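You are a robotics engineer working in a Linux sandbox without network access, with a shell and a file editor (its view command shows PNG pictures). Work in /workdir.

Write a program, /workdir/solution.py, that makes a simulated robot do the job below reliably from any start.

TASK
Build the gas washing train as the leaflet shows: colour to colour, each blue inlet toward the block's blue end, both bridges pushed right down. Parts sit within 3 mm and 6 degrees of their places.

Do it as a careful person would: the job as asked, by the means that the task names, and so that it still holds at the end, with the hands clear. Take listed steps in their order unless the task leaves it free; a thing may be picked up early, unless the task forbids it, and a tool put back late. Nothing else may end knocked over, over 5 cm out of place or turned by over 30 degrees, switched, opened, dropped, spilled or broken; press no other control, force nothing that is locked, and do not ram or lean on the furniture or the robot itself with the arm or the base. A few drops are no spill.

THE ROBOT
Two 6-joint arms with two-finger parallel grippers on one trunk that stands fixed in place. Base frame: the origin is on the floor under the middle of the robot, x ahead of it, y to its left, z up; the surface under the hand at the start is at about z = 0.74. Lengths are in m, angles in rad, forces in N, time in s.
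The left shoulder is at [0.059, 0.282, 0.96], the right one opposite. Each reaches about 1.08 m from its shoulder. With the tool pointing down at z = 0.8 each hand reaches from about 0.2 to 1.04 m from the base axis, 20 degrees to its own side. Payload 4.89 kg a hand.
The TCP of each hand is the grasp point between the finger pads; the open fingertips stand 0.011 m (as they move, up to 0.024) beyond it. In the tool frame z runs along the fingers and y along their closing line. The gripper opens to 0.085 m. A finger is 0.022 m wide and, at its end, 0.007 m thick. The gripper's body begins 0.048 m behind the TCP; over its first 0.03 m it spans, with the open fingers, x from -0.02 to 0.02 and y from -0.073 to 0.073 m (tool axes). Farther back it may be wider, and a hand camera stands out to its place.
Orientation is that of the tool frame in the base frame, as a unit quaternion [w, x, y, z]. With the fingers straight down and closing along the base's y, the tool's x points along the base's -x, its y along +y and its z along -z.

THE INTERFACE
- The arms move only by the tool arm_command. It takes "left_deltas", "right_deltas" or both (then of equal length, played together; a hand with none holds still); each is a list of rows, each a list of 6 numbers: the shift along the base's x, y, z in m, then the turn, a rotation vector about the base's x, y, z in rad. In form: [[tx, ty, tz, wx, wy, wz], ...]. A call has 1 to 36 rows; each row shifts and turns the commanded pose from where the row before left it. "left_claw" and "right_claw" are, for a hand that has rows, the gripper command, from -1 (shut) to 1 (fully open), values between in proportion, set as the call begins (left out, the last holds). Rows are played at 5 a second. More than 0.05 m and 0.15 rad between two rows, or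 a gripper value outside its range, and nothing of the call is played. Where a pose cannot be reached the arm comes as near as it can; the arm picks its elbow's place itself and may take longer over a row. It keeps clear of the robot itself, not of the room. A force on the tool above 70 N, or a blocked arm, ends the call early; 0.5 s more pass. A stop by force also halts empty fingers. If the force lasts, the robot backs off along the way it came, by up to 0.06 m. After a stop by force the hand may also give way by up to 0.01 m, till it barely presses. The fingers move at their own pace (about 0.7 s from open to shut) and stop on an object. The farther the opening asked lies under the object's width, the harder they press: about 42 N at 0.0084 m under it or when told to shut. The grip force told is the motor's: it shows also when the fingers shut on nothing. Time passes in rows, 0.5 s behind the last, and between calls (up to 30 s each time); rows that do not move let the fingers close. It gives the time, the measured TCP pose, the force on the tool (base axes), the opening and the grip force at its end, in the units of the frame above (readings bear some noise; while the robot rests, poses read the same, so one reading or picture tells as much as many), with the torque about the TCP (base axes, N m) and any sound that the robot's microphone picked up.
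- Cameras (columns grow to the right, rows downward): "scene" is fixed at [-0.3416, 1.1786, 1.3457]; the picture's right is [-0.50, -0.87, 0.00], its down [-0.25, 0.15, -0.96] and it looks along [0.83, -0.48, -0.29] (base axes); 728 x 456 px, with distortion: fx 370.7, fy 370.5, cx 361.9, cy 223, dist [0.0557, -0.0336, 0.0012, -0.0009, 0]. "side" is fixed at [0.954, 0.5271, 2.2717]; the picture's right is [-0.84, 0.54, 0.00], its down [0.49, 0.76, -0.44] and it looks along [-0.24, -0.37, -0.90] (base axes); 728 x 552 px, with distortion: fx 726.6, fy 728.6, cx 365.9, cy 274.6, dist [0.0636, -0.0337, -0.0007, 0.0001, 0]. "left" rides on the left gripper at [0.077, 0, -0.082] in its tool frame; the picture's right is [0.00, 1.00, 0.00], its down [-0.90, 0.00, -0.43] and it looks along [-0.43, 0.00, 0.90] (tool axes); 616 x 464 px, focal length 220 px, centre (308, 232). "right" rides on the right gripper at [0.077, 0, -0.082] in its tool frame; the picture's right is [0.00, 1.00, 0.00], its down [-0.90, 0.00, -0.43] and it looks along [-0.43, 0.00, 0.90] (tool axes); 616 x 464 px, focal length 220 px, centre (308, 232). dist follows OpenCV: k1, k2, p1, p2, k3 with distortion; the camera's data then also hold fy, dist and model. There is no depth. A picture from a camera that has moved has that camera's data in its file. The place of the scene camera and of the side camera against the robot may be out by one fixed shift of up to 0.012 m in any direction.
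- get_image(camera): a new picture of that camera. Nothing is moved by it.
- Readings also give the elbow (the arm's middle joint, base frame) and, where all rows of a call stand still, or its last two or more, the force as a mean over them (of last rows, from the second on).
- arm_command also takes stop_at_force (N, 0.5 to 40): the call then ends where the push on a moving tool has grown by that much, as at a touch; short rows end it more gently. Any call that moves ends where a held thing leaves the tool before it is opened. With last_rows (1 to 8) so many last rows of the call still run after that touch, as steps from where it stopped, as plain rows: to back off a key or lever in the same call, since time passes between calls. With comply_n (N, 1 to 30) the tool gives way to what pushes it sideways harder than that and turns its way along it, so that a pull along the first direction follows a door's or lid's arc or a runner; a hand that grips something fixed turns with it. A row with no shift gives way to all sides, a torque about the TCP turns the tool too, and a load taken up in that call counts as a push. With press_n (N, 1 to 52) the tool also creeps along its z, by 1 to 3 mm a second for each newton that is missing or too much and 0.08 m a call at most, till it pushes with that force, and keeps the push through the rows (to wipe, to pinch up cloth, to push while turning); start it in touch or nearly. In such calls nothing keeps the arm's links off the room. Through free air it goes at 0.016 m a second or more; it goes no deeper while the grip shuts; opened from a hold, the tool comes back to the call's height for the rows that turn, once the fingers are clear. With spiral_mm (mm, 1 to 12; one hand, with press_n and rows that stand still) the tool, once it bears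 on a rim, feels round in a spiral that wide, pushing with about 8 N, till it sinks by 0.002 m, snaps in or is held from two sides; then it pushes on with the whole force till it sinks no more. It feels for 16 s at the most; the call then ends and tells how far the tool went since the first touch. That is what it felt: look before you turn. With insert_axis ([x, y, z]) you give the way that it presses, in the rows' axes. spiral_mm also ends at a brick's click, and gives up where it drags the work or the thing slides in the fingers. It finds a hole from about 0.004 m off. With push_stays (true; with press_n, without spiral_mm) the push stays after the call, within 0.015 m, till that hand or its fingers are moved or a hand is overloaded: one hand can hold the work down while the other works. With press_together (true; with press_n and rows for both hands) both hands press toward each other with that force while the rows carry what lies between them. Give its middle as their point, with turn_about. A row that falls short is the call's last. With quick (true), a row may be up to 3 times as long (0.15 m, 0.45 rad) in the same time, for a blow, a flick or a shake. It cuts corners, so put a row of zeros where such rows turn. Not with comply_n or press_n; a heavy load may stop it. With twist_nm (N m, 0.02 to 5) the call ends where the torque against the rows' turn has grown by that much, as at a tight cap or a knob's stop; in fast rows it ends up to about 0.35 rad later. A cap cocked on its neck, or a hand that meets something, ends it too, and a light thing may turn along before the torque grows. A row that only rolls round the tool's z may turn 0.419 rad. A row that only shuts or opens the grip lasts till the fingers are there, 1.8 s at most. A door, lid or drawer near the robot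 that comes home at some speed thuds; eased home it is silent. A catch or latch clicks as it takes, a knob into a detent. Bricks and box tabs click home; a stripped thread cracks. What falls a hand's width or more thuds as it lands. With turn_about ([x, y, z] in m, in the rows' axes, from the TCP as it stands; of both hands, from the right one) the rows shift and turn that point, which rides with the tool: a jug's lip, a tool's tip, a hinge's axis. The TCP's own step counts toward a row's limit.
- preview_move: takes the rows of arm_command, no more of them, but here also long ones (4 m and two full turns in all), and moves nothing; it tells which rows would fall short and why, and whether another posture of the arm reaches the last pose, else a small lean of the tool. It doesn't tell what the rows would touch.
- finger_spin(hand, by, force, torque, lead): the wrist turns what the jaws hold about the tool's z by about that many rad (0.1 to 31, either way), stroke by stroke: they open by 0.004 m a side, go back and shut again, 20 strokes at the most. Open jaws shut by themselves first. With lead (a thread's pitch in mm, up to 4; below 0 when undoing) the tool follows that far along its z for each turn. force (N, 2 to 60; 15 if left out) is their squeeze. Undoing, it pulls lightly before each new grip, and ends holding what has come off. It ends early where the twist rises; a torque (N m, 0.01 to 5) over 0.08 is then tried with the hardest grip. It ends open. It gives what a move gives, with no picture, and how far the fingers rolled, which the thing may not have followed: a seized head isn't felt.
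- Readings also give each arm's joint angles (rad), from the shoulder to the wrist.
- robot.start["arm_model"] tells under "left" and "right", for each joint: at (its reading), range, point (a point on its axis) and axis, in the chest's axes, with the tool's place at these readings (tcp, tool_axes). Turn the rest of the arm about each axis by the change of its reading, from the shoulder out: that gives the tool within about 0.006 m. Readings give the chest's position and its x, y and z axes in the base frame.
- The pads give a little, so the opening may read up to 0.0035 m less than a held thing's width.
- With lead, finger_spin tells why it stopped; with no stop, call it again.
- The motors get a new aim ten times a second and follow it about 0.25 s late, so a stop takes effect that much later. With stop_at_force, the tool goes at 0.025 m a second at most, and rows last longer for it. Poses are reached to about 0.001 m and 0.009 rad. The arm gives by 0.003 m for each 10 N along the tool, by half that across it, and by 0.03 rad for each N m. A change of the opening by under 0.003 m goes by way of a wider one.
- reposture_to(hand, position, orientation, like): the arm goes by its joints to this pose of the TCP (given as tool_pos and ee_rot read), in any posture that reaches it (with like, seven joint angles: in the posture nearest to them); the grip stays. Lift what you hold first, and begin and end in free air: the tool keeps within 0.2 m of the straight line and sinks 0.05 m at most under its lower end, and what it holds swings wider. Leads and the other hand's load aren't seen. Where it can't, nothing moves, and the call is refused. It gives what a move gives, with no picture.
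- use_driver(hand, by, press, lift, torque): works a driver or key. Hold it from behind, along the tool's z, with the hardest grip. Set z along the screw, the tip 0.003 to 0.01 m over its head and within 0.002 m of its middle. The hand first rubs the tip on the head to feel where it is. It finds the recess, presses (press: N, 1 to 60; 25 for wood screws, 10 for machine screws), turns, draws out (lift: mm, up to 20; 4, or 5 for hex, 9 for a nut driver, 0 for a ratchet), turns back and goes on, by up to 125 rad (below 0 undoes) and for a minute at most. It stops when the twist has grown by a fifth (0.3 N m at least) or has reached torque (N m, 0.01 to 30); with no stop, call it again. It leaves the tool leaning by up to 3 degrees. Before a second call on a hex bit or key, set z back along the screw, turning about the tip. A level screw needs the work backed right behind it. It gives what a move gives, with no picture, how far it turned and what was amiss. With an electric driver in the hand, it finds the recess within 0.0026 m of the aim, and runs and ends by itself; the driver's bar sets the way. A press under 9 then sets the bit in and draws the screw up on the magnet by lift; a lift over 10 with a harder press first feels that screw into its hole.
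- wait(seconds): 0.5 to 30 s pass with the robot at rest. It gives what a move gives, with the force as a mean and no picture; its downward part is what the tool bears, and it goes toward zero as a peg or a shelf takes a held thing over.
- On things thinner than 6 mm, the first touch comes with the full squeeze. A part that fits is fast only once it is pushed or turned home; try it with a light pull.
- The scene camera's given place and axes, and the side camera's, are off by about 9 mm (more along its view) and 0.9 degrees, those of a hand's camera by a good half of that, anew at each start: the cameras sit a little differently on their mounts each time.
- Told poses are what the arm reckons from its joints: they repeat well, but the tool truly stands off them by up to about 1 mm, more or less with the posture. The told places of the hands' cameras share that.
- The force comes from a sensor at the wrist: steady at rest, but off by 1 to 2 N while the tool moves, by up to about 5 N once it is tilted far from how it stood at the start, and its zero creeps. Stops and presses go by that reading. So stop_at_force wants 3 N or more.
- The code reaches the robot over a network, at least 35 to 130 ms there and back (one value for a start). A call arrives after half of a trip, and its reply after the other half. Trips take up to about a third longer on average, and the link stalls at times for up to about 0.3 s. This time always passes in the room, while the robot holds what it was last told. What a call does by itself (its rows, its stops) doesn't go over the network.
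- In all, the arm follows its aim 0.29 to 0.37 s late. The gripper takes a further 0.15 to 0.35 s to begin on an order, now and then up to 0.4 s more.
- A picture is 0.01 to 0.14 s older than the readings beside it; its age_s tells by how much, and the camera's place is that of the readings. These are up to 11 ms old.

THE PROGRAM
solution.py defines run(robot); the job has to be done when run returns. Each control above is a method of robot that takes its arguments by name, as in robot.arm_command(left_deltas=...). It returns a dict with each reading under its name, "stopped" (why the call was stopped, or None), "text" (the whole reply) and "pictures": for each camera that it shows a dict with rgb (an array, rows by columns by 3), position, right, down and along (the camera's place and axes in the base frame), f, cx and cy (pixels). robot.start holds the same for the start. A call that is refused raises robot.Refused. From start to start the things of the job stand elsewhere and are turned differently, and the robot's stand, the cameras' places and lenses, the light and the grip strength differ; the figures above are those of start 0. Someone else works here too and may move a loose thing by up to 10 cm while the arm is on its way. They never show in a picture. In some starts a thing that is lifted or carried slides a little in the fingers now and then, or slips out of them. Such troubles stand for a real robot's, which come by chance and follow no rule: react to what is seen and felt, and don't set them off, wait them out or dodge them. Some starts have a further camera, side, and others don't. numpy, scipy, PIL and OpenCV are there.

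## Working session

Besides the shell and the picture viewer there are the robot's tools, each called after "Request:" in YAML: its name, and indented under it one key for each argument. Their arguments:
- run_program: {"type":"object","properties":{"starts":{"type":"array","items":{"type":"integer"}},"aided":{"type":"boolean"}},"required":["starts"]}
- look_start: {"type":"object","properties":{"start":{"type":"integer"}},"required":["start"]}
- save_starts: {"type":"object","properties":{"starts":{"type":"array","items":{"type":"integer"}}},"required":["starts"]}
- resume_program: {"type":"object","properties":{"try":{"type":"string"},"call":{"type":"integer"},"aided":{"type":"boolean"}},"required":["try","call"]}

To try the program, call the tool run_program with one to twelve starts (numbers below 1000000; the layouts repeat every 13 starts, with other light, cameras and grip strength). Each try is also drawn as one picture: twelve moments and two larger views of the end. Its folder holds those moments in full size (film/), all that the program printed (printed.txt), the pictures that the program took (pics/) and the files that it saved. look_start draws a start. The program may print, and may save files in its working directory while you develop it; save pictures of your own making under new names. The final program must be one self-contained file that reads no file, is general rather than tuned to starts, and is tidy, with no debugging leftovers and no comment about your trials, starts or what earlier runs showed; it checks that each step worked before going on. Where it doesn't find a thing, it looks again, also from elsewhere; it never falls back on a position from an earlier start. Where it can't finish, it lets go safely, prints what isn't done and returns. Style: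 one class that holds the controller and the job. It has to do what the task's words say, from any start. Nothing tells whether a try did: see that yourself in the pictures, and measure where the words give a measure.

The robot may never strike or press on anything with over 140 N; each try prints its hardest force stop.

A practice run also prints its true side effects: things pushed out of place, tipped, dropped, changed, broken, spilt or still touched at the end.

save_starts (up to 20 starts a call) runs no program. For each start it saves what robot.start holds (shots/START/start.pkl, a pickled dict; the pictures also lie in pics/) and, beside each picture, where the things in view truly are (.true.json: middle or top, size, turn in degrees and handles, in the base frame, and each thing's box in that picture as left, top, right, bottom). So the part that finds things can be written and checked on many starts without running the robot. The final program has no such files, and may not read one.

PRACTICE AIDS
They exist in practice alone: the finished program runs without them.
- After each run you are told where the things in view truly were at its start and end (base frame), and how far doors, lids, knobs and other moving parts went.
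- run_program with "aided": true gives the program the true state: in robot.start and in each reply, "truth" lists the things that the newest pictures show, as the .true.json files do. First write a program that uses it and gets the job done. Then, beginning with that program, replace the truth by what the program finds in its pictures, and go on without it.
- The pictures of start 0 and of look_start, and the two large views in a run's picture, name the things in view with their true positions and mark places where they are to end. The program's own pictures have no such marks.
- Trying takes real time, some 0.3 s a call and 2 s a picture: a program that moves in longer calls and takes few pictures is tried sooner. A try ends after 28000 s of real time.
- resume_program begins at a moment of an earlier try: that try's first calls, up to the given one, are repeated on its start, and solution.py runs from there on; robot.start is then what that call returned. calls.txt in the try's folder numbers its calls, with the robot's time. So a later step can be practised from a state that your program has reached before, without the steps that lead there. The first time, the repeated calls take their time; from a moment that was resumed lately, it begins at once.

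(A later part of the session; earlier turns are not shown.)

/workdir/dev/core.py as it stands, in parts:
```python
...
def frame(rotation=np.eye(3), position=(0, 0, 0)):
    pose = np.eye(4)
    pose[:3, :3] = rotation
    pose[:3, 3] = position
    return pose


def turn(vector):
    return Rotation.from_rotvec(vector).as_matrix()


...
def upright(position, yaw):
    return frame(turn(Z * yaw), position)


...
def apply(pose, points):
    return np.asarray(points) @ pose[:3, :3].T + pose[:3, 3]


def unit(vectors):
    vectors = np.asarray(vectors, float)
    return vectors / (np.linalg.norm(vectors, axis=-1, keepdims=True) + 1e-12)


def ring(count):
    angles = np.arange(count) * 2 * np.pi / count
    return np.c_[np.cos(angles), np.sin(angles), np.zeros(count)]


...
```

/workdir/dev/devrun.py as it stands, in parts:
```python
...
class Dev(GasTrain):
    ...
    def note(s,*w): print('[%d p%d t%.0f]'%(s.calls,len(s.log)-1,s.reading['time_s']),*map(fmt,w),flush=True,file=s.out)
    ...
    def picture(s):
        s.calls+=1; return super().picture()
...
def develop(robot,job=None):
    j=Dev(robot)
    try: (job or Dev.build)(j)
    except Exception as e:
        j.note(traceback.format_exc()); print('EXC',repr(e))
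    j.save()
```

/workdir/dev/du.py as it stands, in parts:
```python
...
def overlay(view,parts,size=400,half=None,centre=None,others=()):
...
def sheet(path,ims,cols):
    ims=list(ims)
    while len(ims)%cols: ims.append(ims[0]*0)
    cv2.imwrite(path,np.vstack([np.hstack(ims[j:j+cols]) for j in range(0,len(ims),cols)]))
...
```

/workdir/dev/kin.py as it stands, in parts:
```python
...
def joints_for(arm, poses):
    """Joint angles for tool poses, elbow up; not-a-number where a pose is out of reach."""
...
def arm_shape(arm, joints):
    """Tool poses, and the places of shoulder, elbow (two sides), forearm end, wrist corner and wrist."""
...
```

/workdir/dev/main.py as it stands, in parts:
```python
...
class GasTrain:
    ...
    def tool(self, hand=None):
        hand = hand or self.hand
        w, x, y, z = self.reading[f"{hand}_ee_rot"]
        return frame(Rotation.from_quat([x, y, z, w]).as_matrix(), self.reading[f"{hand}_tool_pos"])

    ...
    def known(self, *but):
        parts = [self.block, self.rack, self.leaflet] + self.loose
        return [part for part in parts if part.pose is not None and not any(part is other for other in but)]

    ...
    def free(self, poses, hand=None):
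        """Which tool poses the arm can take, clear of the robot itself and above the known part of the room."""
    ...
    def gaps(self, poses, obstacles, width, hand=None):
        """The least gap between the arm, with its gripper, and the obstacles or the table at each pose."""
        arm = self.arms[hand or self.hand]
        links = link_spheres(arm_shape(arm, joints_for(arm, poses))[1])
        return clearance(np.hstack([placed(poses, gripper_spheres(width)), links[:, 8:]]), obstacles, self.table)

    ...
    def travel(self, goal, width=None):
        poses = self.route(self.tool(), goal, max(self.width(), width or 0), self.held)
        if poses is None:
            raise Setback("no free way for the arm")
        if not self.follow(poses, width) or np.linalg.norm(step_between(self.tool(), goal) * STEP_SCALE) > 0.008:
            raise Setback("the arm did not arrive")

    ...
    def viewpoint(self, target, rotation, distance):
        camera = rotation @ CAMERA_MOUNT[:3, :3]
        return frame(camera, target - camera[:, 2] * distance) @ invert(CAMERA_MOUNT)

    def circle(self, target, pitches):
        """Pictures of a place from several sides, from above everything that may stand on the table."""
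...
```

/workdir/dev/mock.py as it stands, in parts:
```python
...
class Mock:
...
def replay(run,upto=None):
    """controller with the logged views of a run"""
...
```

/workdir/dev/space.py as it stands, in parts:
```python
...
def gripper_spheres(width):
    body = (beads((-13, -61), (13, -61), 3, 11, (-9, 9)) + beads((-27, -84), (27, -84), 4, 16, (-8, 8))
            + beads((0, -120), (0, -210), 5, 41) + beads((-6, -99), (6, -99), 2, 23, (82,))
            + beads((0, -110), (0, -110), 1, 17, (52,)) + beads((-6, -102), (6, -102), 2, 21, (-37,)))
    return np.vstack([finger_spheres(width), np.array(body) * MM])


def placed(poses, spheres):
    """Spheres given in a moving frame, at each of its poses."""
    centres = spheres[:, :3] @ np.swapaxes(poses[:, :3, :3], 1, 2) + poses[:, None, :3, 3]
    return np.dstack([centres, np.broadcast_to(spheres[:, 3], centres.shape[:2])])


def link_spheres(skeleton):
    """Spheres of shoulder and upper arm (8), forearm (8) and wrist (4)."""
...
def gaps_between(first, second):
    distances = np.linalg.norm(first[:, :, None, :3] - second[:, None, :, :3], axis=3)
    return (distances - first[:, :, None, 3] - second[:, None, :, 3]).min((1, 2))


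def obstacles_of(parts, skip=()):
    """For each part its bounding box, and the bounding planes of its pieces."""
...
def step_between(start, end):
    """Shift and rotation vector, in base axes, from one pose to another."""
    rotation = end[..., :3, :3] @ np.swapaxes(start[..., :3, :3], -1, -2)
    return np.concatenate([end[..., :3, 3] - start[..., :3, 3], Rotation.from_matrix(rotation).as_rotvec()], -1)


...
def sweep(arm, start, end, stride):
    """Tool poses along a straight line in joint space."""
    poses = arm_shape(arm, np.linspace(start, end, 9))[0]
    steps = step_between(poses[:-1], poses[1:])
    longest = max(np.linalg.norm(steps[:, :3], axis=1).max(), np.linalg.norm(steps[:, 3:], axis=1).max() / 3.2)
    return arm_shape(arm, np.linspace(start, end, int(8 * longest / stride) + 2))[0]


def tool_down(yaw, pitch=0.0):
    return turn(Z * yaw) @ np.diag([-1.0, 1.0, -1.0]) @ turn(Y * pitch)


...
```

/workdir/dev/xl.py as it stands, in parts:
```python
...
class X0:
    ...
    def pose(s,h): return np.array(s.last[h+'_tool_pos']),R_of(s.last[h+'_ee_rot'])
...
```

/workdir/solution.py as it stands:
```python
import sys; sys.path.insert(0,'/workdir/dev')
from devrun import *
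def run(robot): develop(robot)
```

View /workdir/runs/009_start10/film.png

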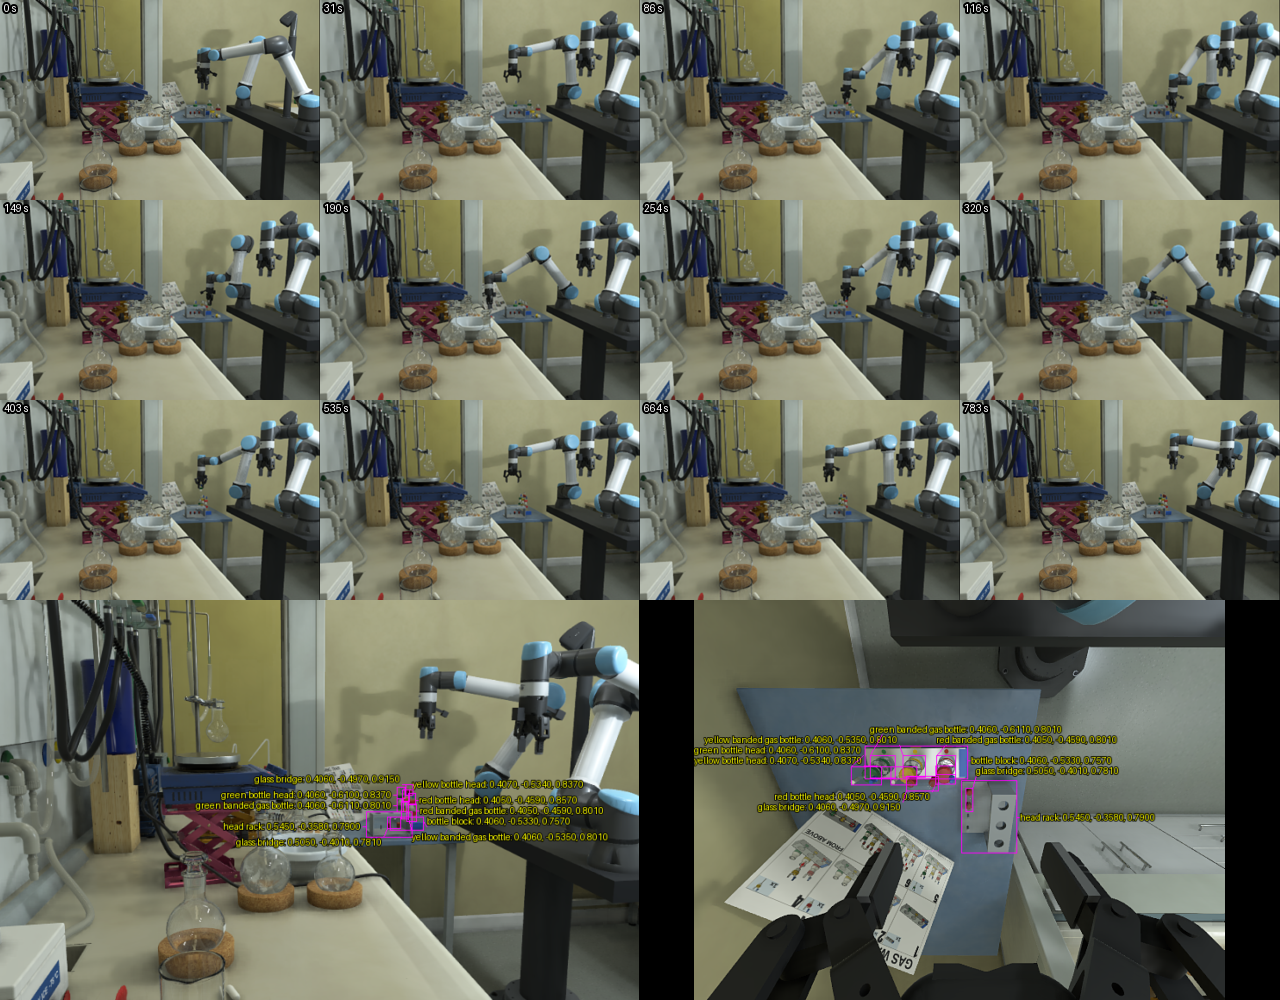

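```bash
cd /workdir; stat -c '%y %n' runs/009_start*/solution.py runs/009_start*/log.pkl; ls v/ | head -50; python3 - <<'E'
import sys; sys.path.insert(0,'dev')
from mock import *
import du
j=replay('009_start10',69)
L=j.D['log']
ims=[]
b=[p for p in j.bridges if p.pose[2,3]>.85][0]
for i in (67,68):
    v=j.all[i]
    ims.append(du.overlay(v,[],size=500,half=60,centre=apply(b.pose,[0,0,0.0])))
for i in (61,):
    v=j.all[i]
    ims.append(du.overlay(v,[],size=500,half=80,centre=apply(j.rack.pose,[.0435,0,0.02])))
du.sheet('v/o.png',ims,3)
E
```

```text
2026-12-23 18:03:04.339354017 +0000 runs/009_start10/solution.py
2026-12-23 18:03:04.099106625 +0000 runs/009_start7/solution.py
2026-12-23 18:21:46.342845490 +0000 runs/009_start10/log.pkl
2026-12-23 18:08:27.482811795 +0000 runs/009_start7/log.pkl
a.png
a.txt
b.png
b.txt
o.png
poses0.pkl
poses1.pkl
poses10.pkl
poses11.pkl
poses2.pkl
poses3.pkl
poses4.pkl
poses5.pkl
poses6.pkl
poses7.pkl
poses8.pkl
poses9.pkl
r0.png
r1.png
side0.png
trim5.pkl
```

View /workdir/v/o.png

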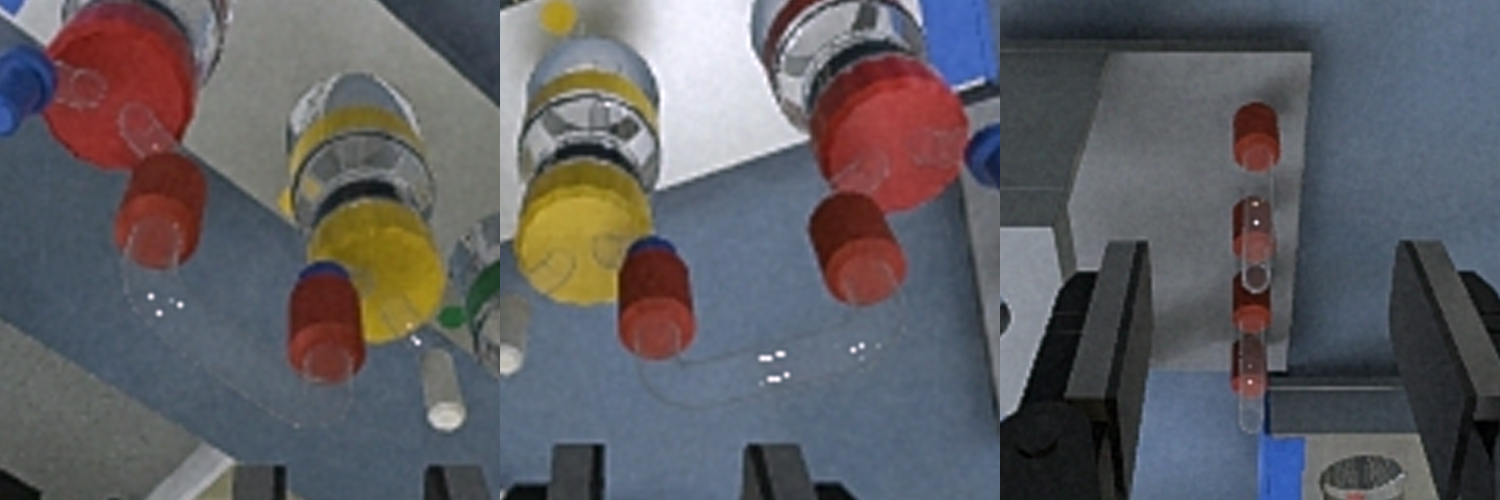

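```bash
cd /workdir; for r in 003_start4 004_start5 005_start17; do echo $r; ls runs/$r/pics/*.png | xargs -n1 basename | tr '\n' ' '; echo; done; grep -n -i "leaf" runs/00[345]*/solution.py | head; python3 - <<'E'
import cv2,glob,numpy as np
fs=sorted(glob.glob('runs/003_start4/pics/*right.png')+glob.glob('runs/003_start4/pics/*left.png')+glob.glob('runs/005_start17/pics/*right.png'))
ims=[]
for f in fs:
    im=cv2.resize(cv2.imread(f),(205,155),interpolation=cv2.INTER_AREA); cv2.putText(im,f[5:8]+f.split('/')[-1][:5],(2,12),0,.45,(0,0,255),1); ims.append(im)
while len(ims)%7: ims.append(ims[0]*0)
cv2.imwrite('v/o.png',np.vstack([np.hstack(ims[i:i+7]) for i in range(0,len(ims),7)]))
E
```

```text
003_start4
000_left.png 000_right.png 000_scene.png 000_side.png 003_right.png 006_right.png 008_right.png 010_right.png 012_right.png 015_right.png 
004_start5
000_left.png 000_right.png 000_scene.png 000_side.png 007_right.png 009_right.png 012_right.png 014_right.png 016_right.png 018_right.png 021_right.png 023_right.png 027_right.png 029_right.png 032_right.png 034_right.png 036_right.png 039_right.png 042_right.png 044_right.png 048_right.png 050_right.png 052_right.png 055_right.png 057_right.png 060_right.png 064_right.png 066_right.png 068_right.png 071_right.png 075_right.png 077_right.png 079_right.png 085_right.png 087_right.png 089_right.png 092_right.png 
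005_start17
000_left.png 000_right.png 000_scene.png 000_side.png 005_right.png 007_right.png 010_right.png 012_right.png 014_right.png 015_left.png 018_right.png 019_left.png 021_right.png 022_left.png 024_right.png 027_right.png 054_right.png 056_right.png 059_right.png 061_right.png 064_right.png 066_right.png 
runs/003_start4/solution.py:31:    # leaflet
```

View /workdir/v/o.png

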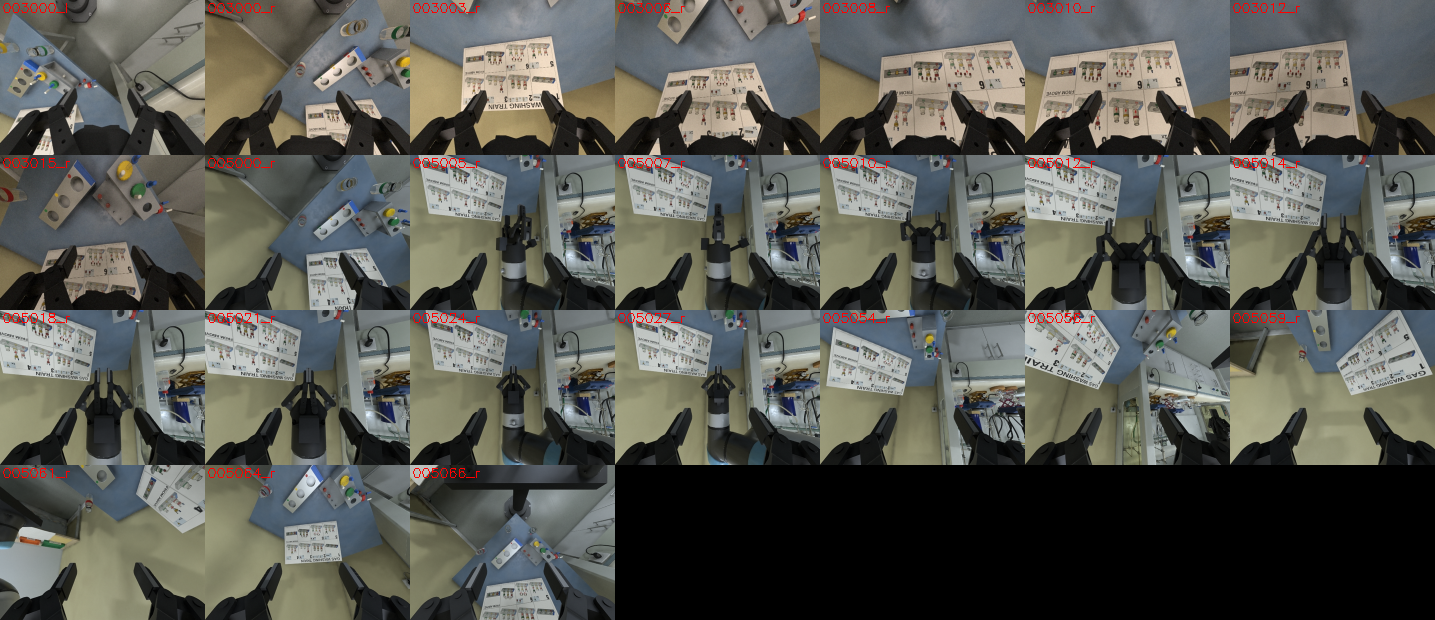

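```bash
cd /workdir; stat -c '%y %n' runs/007_start*/solution.py runs/007_start*/log.pkl | cut -c12-19,36- | sort | awk '{printf "%s %s; ",$1,$2}' | sed 's#runs/007_start##g'; echo; grep -E "found|standing|SETB" runs/009_start10/notes.txt | cut -c1-150 | sed -n 13,32p; sed -n '174,178p;199,203p;250,256p' runs/009_start10/calls.txt | cut -c1-200; free -m
```

```text
16:38:23 11/solution.py; 16:38:24 9/solution.py; 16:38:25 1/solution.py; 16:38:25 10/solution.py; 16:39:14 2/solution.py; 16:39:16 3/solution.py; 16:39:18 8/solution.py; 16:39:19 0/solution.py; 16:39:26 9/log.pkl; 16:39:27 11/log.pkl; 16:39:28 1/log.pkl; 16:39:30 10/log.pkl; 16:39:51 7/solution.py; 16:39:52 5/solution.py; 16:39:53 6/solution.py; 16:39:56 4/solution.py; 16:40:05 2/log.pkl; 16:40:05 3/log.pkl; 16:40:10 0/log.pkl; 16:40:10 8/log.pkl; 16:40:42 7/log.pkl; 16:40:43 5/log.pkl; 16:40:47 6/log.pkl; 16:40:48 4/log.pkl; 
[209 p70 t497] SETBACK the bridge met something above its place
[219 p74 t518] standing <block [ 404.3 -533.8  740. ] yaw -89.2 tilt 0.0 sup 0.97/685>
[219 p74 t518] standing <rack [ 542.5 -356.   739.8] yaw -89.7 tilt 0.0 sup 0.97/893>
[227 p78 t535] standing <rack [ 543.2 -356.6  739.9] yaw -89.9 tilt 0.0 sup 0.95/1898>
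[227 p78 t535] standing <leaflet [ 699.2 -665.7  740. ] yaw -129.3 tilt 0.0 sup 0.86/467>
[227 p78 t535] found <red bottle [ 404. -459.  748.] yaw 0.0 tilt 0.0 sup 0.80/284>
[227 p78 t535] found <yellow bottle [ 405.1 -534.4  748.5] yaw -0.0 tilt 0.0 sup 0.61/302>
[227 p78 t535] found <green bottle [ 406.  -610.6  748.7] yaw 0.0 tilt 0.0 sup 0.74/303>
[227 p78 t535] found <red head [ 404.4 -459.1  854.8] yaw -84.0 tilt 1.3 sup 0.63/588>
[227 p78 t535] found <yellow head [ 406.2 -534.5  855.4] yaw -92.6 tilt 0.9 sup 0.54/655>
[227 p78 t535] found <green head [ 406.5 -610.2  854.9] yaw -90.1 tilt 0.2 sup 0.76/645>
[227 p78 t535] found <bridge [ 503.6 -400.6  759. ] yaw -179.7 tilt 0.4 sup 0.95/232>
[227 p78 t535] found <bridge none>
[235 p82 t564] found <bridge none>
[243 p86 t581] found <bridge none>
[251 p90 t598] found <bridge none>
[254 p91 t608] SETBACK the arm did not arrive
[262 p95 t622] standing <block [ 404.4 -533.8  740. ] yaw -89.2 tilt 0.0 sup 0.97/697>
[262 p95 t622] standing <rack [ 542.8 -355.9  739.9] yaw -89.7 tilt 0.0 sup 0.98/890>
[270 p99 t639] standing <rack [ 543.3 -356.5  740. ] yaw -89.8 tilt 0.0 sup 0.96/1897>
174 422.3 s get_image
175 426.7 s arm_command
176 426.8 s get_image
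177 430.1 s arm_command
178 430.3 s get_image
199 478.7 s get_image
200 483.7 s arm_command
201 483.8 s get_image
202 487.8 s arm_command
203 487.9 s get_image
250 598.0 s arm_command
251 598.1 s get_image
252 604.1 s arm_command
253 604.2 s get_image
254 607.6 s arm_command
255 610.6 s arm_command
256 610.7 s get_image
               total        used        free      shared  buff/cache   available
Mem:            3984         327        3412          13         467        3657
Swap:              0           0           0
```

```bash
cd /workdir; python3 - <<'E'
import sys; sys.path.insert(0,'dev')
from mock import *
j=replay('009_start10',92)
np.set_printoptions(precision=3)
j.reading=j.robot.r=j.D['log'][91]['reading']
print(j.tool(), j.reading['right_joint angles'])
mid=(j.block.pose[:3,3]+j.rack.pose[:3,3])/2
place=(mid+ring(4)*.2)[2]; print(place)
def tr(p,w=None): print(p[:3,3],joints_for(j.arms['right'],p))
j.travel=tr; j.picture=lambda:None
j.circle(np.r_[place[:2],.74],(0.1,0,0.1,0))
print(j.arms['right'])
E
```

```text
[[ 0.492 -0.87   0.     0.33 ]
 [-0.87  -0.492 -0.    -0.544]
 [ 0.     0.    -1.     1.06 ]
 [ 0.     0.     0.     1.   ]] [-0.899, -0.562, 0.0, 2.178, 1.616, 1.571, -2.985]
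[ 0.274 -0.445  0.74 ]
[ 0.33  -0.545  1.06 ] [-0.9   -0.56   2.176  1.616  1.571 -2.984]
[ 0.21  -0.491  1.06 ] [-1.171 -1.002  2.288  1.308  1.668 -1.789]
[ 0.198 -0.359  1.06 ] [-0.674 -1.139  2.277  1.138  1.571  0.175]
[ 0.327 -0.387  1.06 ] [-0.503 -0.716  2.24   1.549  1.474  1.815]
namespace(base=array([ 0.06, -0.42,  0.96]), mirror=array([1., 1., 1.]), offset=np.float64(0.13395555999999997), upper=np.float64(0.4249495432829542), fore=np.float64(0.3919605152999476), wrist=np.float64(0.09969794591133516), hand=np.float64(0.24232496999999997), limits=array([[-2.967,  2.967],
       [-1.658,  1.955],
       [ 0.035,  2.862],
       [-1.152,  4.765],
       [-2.967,  2.967],
       [-3.054,  3.054]]))
```

```bash
cd /workdir; cat > solution.py <<'E'
import sys; sys.path.insert(0,'/workdir/dev')
from devrun import *
def job(j):
    j.leaflet.pose=upright((.699,-.667,.74),np.radians(-130))
    j.block.pose=upright((.406,-.533,.74),np.radians(-89))
    j.room_points+=[np.array(p) for p in ((.1,-1,0),(1,-1,0),(1,.3,0),(.1,.3,0))]
    arm=j.arms['right']; rng=np.random.default_rng(1); out=[]
    j.travel(frame(tool_down(0),(.45,-.45,1.1)))
    q0=joints_for(arm,j.tool())
    while len(out)<420:
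        a=rng.uniform(-1.4,1.2); r=rng.uniform(.15,.42); lean=rng.choice([0,.3,.6,1,1.5])*rng.uniform(.5,1); b=rng.uniform(0,7)
        P=frame(turn(np.array([np.cos(b),np.sin(b),0])*lean)@tool_down(rng.uniform(-3.2,3.2)),arm.base*(1,1,0)+(r*np.cos(a),r*np.sin(a),rng.uniform(.76,1.1)))
        if not j.free(P[None])[0]: continue
        poses=sweep(arm,q0,joints_for(arm,P),.12)
        if not j.free(poses).all(): continue
        try: t=j.robot.preview_move(right_deltas=step_between(poses[:-1],poses[1:]).tolist())['text']
        except j.robot.Refused as e: t='REF '+str(e)
        out.append((P,poses,t))
    pickle.dump(out,open('prev.pkl','wb'))
    sheet=j.leaflet.pose@frame(np.c_[X,unit([0,141,260]),np.cross(X,unit([0,141,260]))],(0,-.096,.003))
    for x in (-.055,.05,.15):
        t=apply(sheet,(x,.06,0)); n=sheet[:3,2]
        for pitch in (0.45,):
            R=tool_down(np.arctan2(n[1],n[0])+np.pi,-pitch)
            along=R@CAMERA_MOUNT[:3,2]
            P=j.viewpoint(t,R,.15)
            j.note(P[:3,3]*1000,along@n,j.gaps(P[None],obstacles_of(j.known()),OPEN)*1000)
            try: j.travel(P); j.picture()
            except Setback as e: j.note(e)
def run(robot): develop(robot,job)
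E
python3 - <<'E'
import sys; sys.path.insert(0,'dev')
from mock import *
np.set_printoptions(precision=2)
j=Dev(Mock(10)); j.leaflet.pose=upright((.699,-.667,.74),np.radians(-130))
j.block.pose=upright((.406,-.533,.74),np.radians(-89)); j.rack.pose=upright((.545,-.358,.74),np.radians(-90))
sheet=j.leaflet.pose@frame(np.c_[X,unit([0,141,260]),np.cross(X,unit([0,141,260]))],(0,-.096,.003)); n=sheet[:3,2]; print(n)
t=apply(sheet,(0,.07,0))
for dy in (0,np.pi):
  for pitch in (-1.2,-.9,-.6,.3,.6,.9):
    R=tool_down(np.arctan2(n[1],n[0])+dy,pitch); P=j.viewpoint(t,R,.14)
    print(dy,pitch,'%.2f'%((R@CAMERA_MOUNT[:3,2])@n),P[:3,3],j.free(P[None]),j.gaps(P[None],obstacles_of(j.known()),OPEN)*1000)
E
```

```text
[-0.67  0.57  0.48]
0 -1.2 0.91 [ 0.68 -0.65  0.84] [False] [nan]
0 -0.9 0.75 [ 0.67 -0.64  0.85] [False] [-19.02]
0 -0.6 0.52 [ 0.66 -0.63  0.85] [False] [-43.58]
0 0.3 -0.34 [ 0.63 -0.61  0.84] [ True] [27.8]
0 0.6 -0.61 [ 0.62 -0.6   0.83] [ True] [30.]
0 0.9 -0.81 [ 0.62 -0.6   0.82] [ True] [30.]
3.141592653589793 -1.2 -0.84 [ 0.62 -0.6   0.84] [ True] [5.49]
3.141592653589793 -0.9 -0.96 [ 0.63 -0.61  0.85] [ True] [27.97]
3.141592653589793 -0.6 -1.00 [ 0.64 -0.62  0.85] [ True] [16.94]
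3.141592653589793 0.3 -0.60 [ 0.67 -0.65  0.84] [ True] [-25.25]
3.141592653589793 0.6 -0.34 [ 0.68 -0.65  0.83] [ True] [-13.44]
3.141592653589793 0.9 -0.04 [ 0.69 -0.66  0.82] [False] [-19.2]
```

```bash
cd /workdir; python3 - <<'E'
s=open('solution.py').read()
s=s.replace("for pitch in (0.45,):","for pitch in (0.9,):").replace("R,.15)","R,.135)").replace("(x,.06,0)","(x,.075,0)").replace("for x in (-.055,.05,.15):","j.rack.pose=upright((.545,-.358,.74),np.radians(-90))\n    for x in (-.055,.05):")
open('solution.py','w').write(s)
E
```

```text
(no output)
```

Request:
run_program:
  starts: [10]
  aided: true

```text
start 10: the program ran to its end; ended at 64 s after 425 calls; force stops 0; side effects: none; picture: runs/010_start10/film.png
truly, at the start (base frame, m): bottle block middle [0.406, -0.533, 0.757], turned -89.0 degrees; red banded gas bottle middle [0.319, -0.374, 0.792], turned 69.0 degrees; red bottle head middle [0.761, -0.281, 0.756], turned -86.0 degrees; yellow banded gas bottle middle [0.406, -0.287, 0.792], turned 148.0 degrees; yellow bottle head middle [0.339, -0.28, 0.756], turned -134.0 degrees; green banded gas bottle middle [0.317, -0.603, 0.792], turned 123.0 degrees; green bottle head middle [0.545, -0.323, 0.823], turned -90.0 degrees; glass bridge middle [0.505, -0.401, 0.781], turned 0.0 degrees; glass bridge middle [0.585, -0.401, 0.781], turned 0.0 degrees; head rack middle [0.545, -0.358, 0.79], turned -90.0 degrees; gas train leaflet middle [0.699, -0.667, 0.873], turned -130.0 degrees; right hotplate plug middle [0.868, -0.07, 0.786], turned -90.0 degrees
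truly, at the end (base frame, m): bottle block middle [0.406, -0.533, 0.757], turned -89.0 degrees; red banded gas bottle middle [0.319, -0.374, 0.792], turned 69.0 degrees; red bottle head middle [0.761, -0.281, 0.756], turned -86.0 degrees; yellow banded gas bottle middle [0.406, -0.287, 0.792], turned 148.0 degrees; yellow bottle head middle [0.339, -0.28, 0.756], turned -134.0 degrees; green banded gas bottle middle [0.317, -0.603, 0.792], turned 123.0 degrees; green bottle head middle [0.545, -0.323, 0.823], turned -90.0 degrees; glass bridge middle [0.505, -0.401, 0.781], turned 0.0 degrees; glass bridge middle [0.585, -0.401, 0.781], turned 0.0 degrees; gas train leaflet middle [0.699, -0.667, 0.873], turned -130.0 degrees; head rack middle [0.545, -0.358, 0.79], turned -90.0 degrees; right hotplate plug middle [0.868, -0.07, 0.786], turned -90.0 degrees
real time 127 s, cpu 4 s
```

```bash
cd /workdir; python3 - <<'E'
import sys,re,collections; sys.path.insert(0,'dev')
from mock import *
O=pickle.load(open('runs/010_start10/prev.pkl','rb'))
c=collections.Counter(re.sub(r'[-\d.]+','#',t)[:230] for P,ps,t in O)
for k,n in c.most_common(5): print(n,repr(k))
print([t for P,ps,t in O if 'every row' not in t][0][:900])
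import glob
ims=[cv2.resize(cv2.rotate(cv2.imread(f),cv2.ROTATE_180)[130:400,170:450],None,fx=2.8,fy=2.8,interpolation=cv2.INTER_CUBIC) for f in sorted(glob.glob('runs/010_start10/pics/4*right.png'))]
cv2.imwrite('v/o.png',np.hstack(ims))
E
```

```text
379 'every row is in reach'
21 "right hand would fall short: row # (row #: the arm would meet the robot's body; short by # m and # rad; no clear posture reaches the last pose from here; it does with the tool turned by [#, #, #] rad about the base axes)"
6 "right hand would fall short: row #, # (row #: the arm would meet the robot's body; short by # m and # rad; no clear posture reaches the last pose from here; it does with the tool turned by [#, #, #] rad about the base axes)"
2 'right hand would fall short: row #, #, #, # (row #: the arm would meet the other arm; short by # m and # rad; another posture of the arm reaches the last pose)'
2 'right hand would fall short: row #, #, # (row #: the arm would meet the other arm; short by # m and # rad; no clear posture reaches the last pose from here; it does with the tool turned by [#, #, #] rad about the base axes)'
right hand would fall short: row 8 (row 8: the arm would meet the robot's body; short by 0.004 m and 0.052 rad; no clear posture reaches the last pose from here; it does with the tool turned by [0.209, 0.14, -0.052] rad about the base axes)
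```

View /workdir/v/o.png

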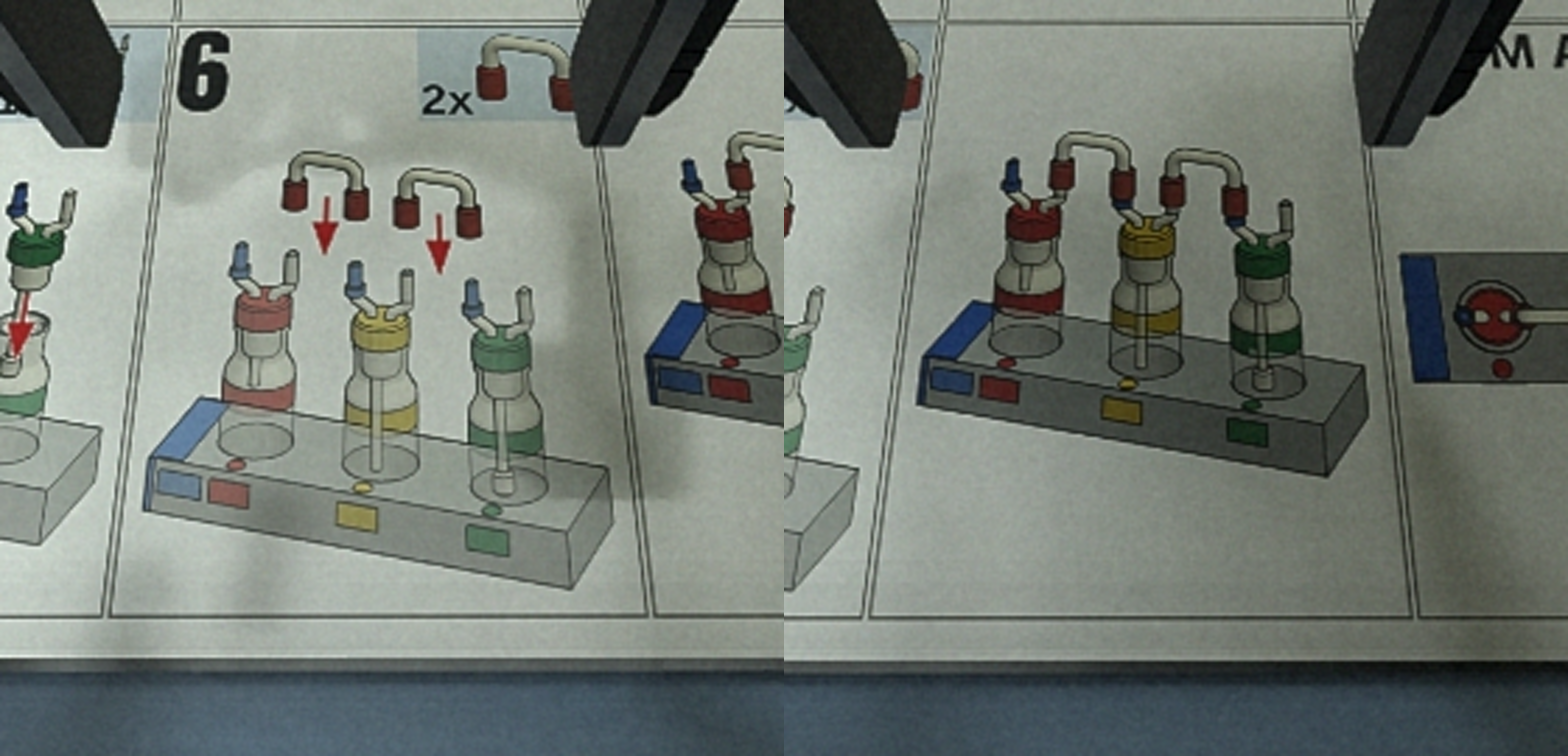

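```bash
cd /workdir; python3 - <<'E'
import sys,re,collections; sys.path.insert(0,'dev')
from mock import *
np.set_printoptions(precision=0,suppress=True)
O=pickle.load(open('runs/010_start10/prev.pkl','rb'))
j=Dev(Mock(10)); arm=j.arms['right']
good=[];bad=[]
for P,ps,t in O:
    if 'every row' in t: good+=list(ps[1:]); continue
    k=int(re.search(r'\(row (\d+)',t).group(1)); good+=list(ps[1:k])
    if "robot's body" in t: bad.append((ps[k],re.search(r'short by ([\d.]+) m and ([\d.]+)',t).groups()))
def metrics(poses):
    q=joints_for(arm,poses); sk=arm_shape(arm,q)[1]
    links,body=link_spheres(sk),placed(poses,gripper_spheres(OPEN)[-10:])
    fing=placed(poses,gripper_spheres(OPEN)[:-10])
    column=np.array([[np.r_[arm.base-Z*d,0.075] for d in (0,.06,.12,.18)]])
    return np.c_[gaps_between(np.hstack([body,links[:,15:]]),links[:,:8]),gaps_between(body,column),gaps_between(body[:,5:],links[:,8:16]),gaps_between(fing,column),gaps_between(fing,links[:,:8]),gaps_between(links[:,15:],column),
       (np.hstack([body,fing])[...,0]-np.hstack([body,fing])[...,3]).min(1),poses[:,:3,3]]*1000,np.degrees(q)
G,qg=metrics(np.array(good)); B,qb=metrics(np.array([b[0] for b in bad]))
print('upper col fore fingcol fingup wristcol minx | pos | q')
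for b,q,e in sorted(zip(B,qb,bad),key=lambda e:e[0][0]): print(b,q,e[1])
print(len(G)); print(np.percentile(G[:,:7],[0,.3,1,3],axis=0))
E
```

```text
upper col fore fingcol fingup wristcol minx | pos | q
[ 15. 143.  81. 223. 195.   8.  55. 230. -81. 792.] [ 53.  54. 158. 260. 105. 125.] ('0.045', '0.157')
[  18.  165.  129.  242.  205.   14.  191.  382. -176.  954.] [ 14.  -7. 161. 204.  83. 131.] ('0.015', '0.087')
[  18.   84.  135.   33.   40.   14.    1.  119. -580.  804.] [-119.  -25.  161.  117.   91. -125.] ('0.013', '0.017')
[  19.  117.   37.  134.  197.   12.   26.  229. -219.  798.] [  64.   38.  160.  206.  145. -159.] ('0.022', '0.192')
[  19.  124.  188.  118.   51.   16.  215.  287. -247.  820.] [ -35.  -12.  160.  115.   55. -139.] ('0.007', '0.035')
[  20.   41.   92.  108.   47.   16.   70.  158. -610.  844.] [-101.  -39.  160.  121.   90.  -60.] ('0.014', '0.035')
[  22.  172.  143.  221.  176.   18.   78.  201. -773.  805.] [-107.   11.  160.  186.   64.  -73.] ('0.008', '0.017')
[  23.   72.  142.   45.   38.   91.  178.  241. -353.  856.] [-71.  17. 149.  84.  76. 148.] ('0.004', '0.052')
[  24.   83.   20.   99.  135.   21.  164.  285. -419.  972.] [ 17. -32. 160. 142. 145. 151.] ('0.004', '0.052')
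[  24.  123.  124.  146.  140.   21.  173.  230. -229.  807.] [ 17. -14. 160. 145.  90. 171.] ('0.006', '0.035')
[  26.  143.  125.  111.  104.   22.   98.  181. -192.  805.] [ 31. -13. 159. 146.  90.  78.] ('0.016', '0.017')
[  53.   94.  119.   92.   18.  178.   84.  153. -239. 1006.] [ -8. -52. 136.  64.  76. -34.] ('0.011', '0.017')
[  62.   80.  142.   54.  -11.  124.  187.  234. -392.  884.] [ -59.  -10.  144.   80.   83. -120.] ('0.045', '0.262')
[  63.   45.   94.   77.   -6.  126.   69.  134. -265.  948.] [ 12. -52. 144.  80.  90. -68.] ('0.057', '0.209')
[  67.   81.  118.   84.   10.   94.  176.  240. -344.  934.] [-20. -55. 149.  94.  90. 109.] ('0.024', '0.192')
[  69.  123.  171.  104.   10.  157.  170.  217. -238.  948.] [-24. -12. 140.  64.  66.  51.] ('0.041', '0.262')
[  71.  116.  146.   67.   17.  105.  171.  238. -299.  919.] [-16. -44. 147.  92.  83.  57.] ('0.012', '0.052')
[  72.  132.   48.   90.  167.   72.   64.  185. -245.  771.] [ 59.  16. 152. 145. 129. 133.] ('0.048', '0.244')
[  73.  138.  184.  110.   20.  105.  117.  181. -175.  951.] [ -2. -49. 147.  84.  62.  36.] ('0.018', '0.052')
[  75.  130.  140.   65.   52.  174.  146.  221. -507. 1018.] [-75. -58. 137.  79.  90.  22.] ('0.027', '0.209')
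[  77.  100.  104.   84.   13.  211.  137.  240. -404. 1034.] [-72. -50. 131.  54.  80. -52.] ('0.007', '0.017')
[  84.  102.  119.   98.   17.  153.  156.  232. -402. 1023.] [-46. -73. 140.  80.  89. 126.] ('0.011', '0.157')
[  86.  118.  142.  121.   19.  171.  214.  275. -420.  985.] [-62. -43. 137.  71.  77.  98.] ('0.006', '0.105')
[  86.  119.  148.  107.   22.  119.  241.  288. -413.  886.] [-57. -21. 145.  89.  75.  81.] ('0.004', '0.052')
[  86.   82.  105.  111.   19.  175.  131.  240. -495.  994.] [-78. -48. 137.  74.  84. -64.] ('0.004', '0.017')
[  88.  126.  161.   94.   22.  123.   71.  206. -613.  931.] [-110.  -38.  145.   88.   74. -124.] ('0.004', '0.017')
[  90.   86.  137.   71.   -7.  196.  162.  232. -408. 1004.] [ -65.  -37.  134.   58.   83. -115.] ('0.025', '0.157')
[  92.  119.  132.   94.   21.  202.   94.  181. -546. 1034.] [-120.  -61.  133.   60.   82.  116.] ('0.005', '0.122')
[ 119.  128.  118.   92.   27.  190.  173.  232. -453. 1035.] [-61. -59. 135.  75.  90. 111.] ('0.007', '0.105')
[ 124.  128.  116.  126.   41.  251.  119.  234. -416. 1083.] [-77. -60. 125.  53.  81. -84.] ('0.032', '0.07')
[ 149.  209.  146.  116.  107.  266.  157.  232. -479. 1110.] [-66. -54. 123.  69.  90.  32.] ('0.004', '0.035')
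[ 176.  173.  104.  124.  101.  211.  164.  221. -525. 1094.] [-65. -60. 131.  87.  98. 121.] ('0.019', '0.314')
2395
[[ 17.  33.  18.  27.  22.  28. -25.]
 [ 38.  80.  32.  49.  35.  37.  25.]
 [ 57. 105.  43.  78.  50.  63.  62.]
 [ 78. 131.  60. 107.  77.  93. 100.]]
```

```bash
cd /workdir; ls; wc -l dev/*.py
```

```text
dev
pics
runs
shots
sidecrop.py
solution.py
start0
v
   303 dev/core.py
    41 dev/devrun.py
    82 dev/du.py
    63 dev/kin.py
   810 dev/main.py
    35 dev/mock.py
     7 dev/models0.py
    12 dev/mont.py
   100 dev/parts.py
   180 dev/search.py
   169 dev/space.py
    18 dev/t1.py
    10 dev/t2.py
    17 dev/t3.py
    26 dev/t4.py
    13 dev/t5.py
    23 dev/t6.py
    25 dev/t7.py
    10 dev/truth.py
    49 dev/xl.py
  1993 total
```

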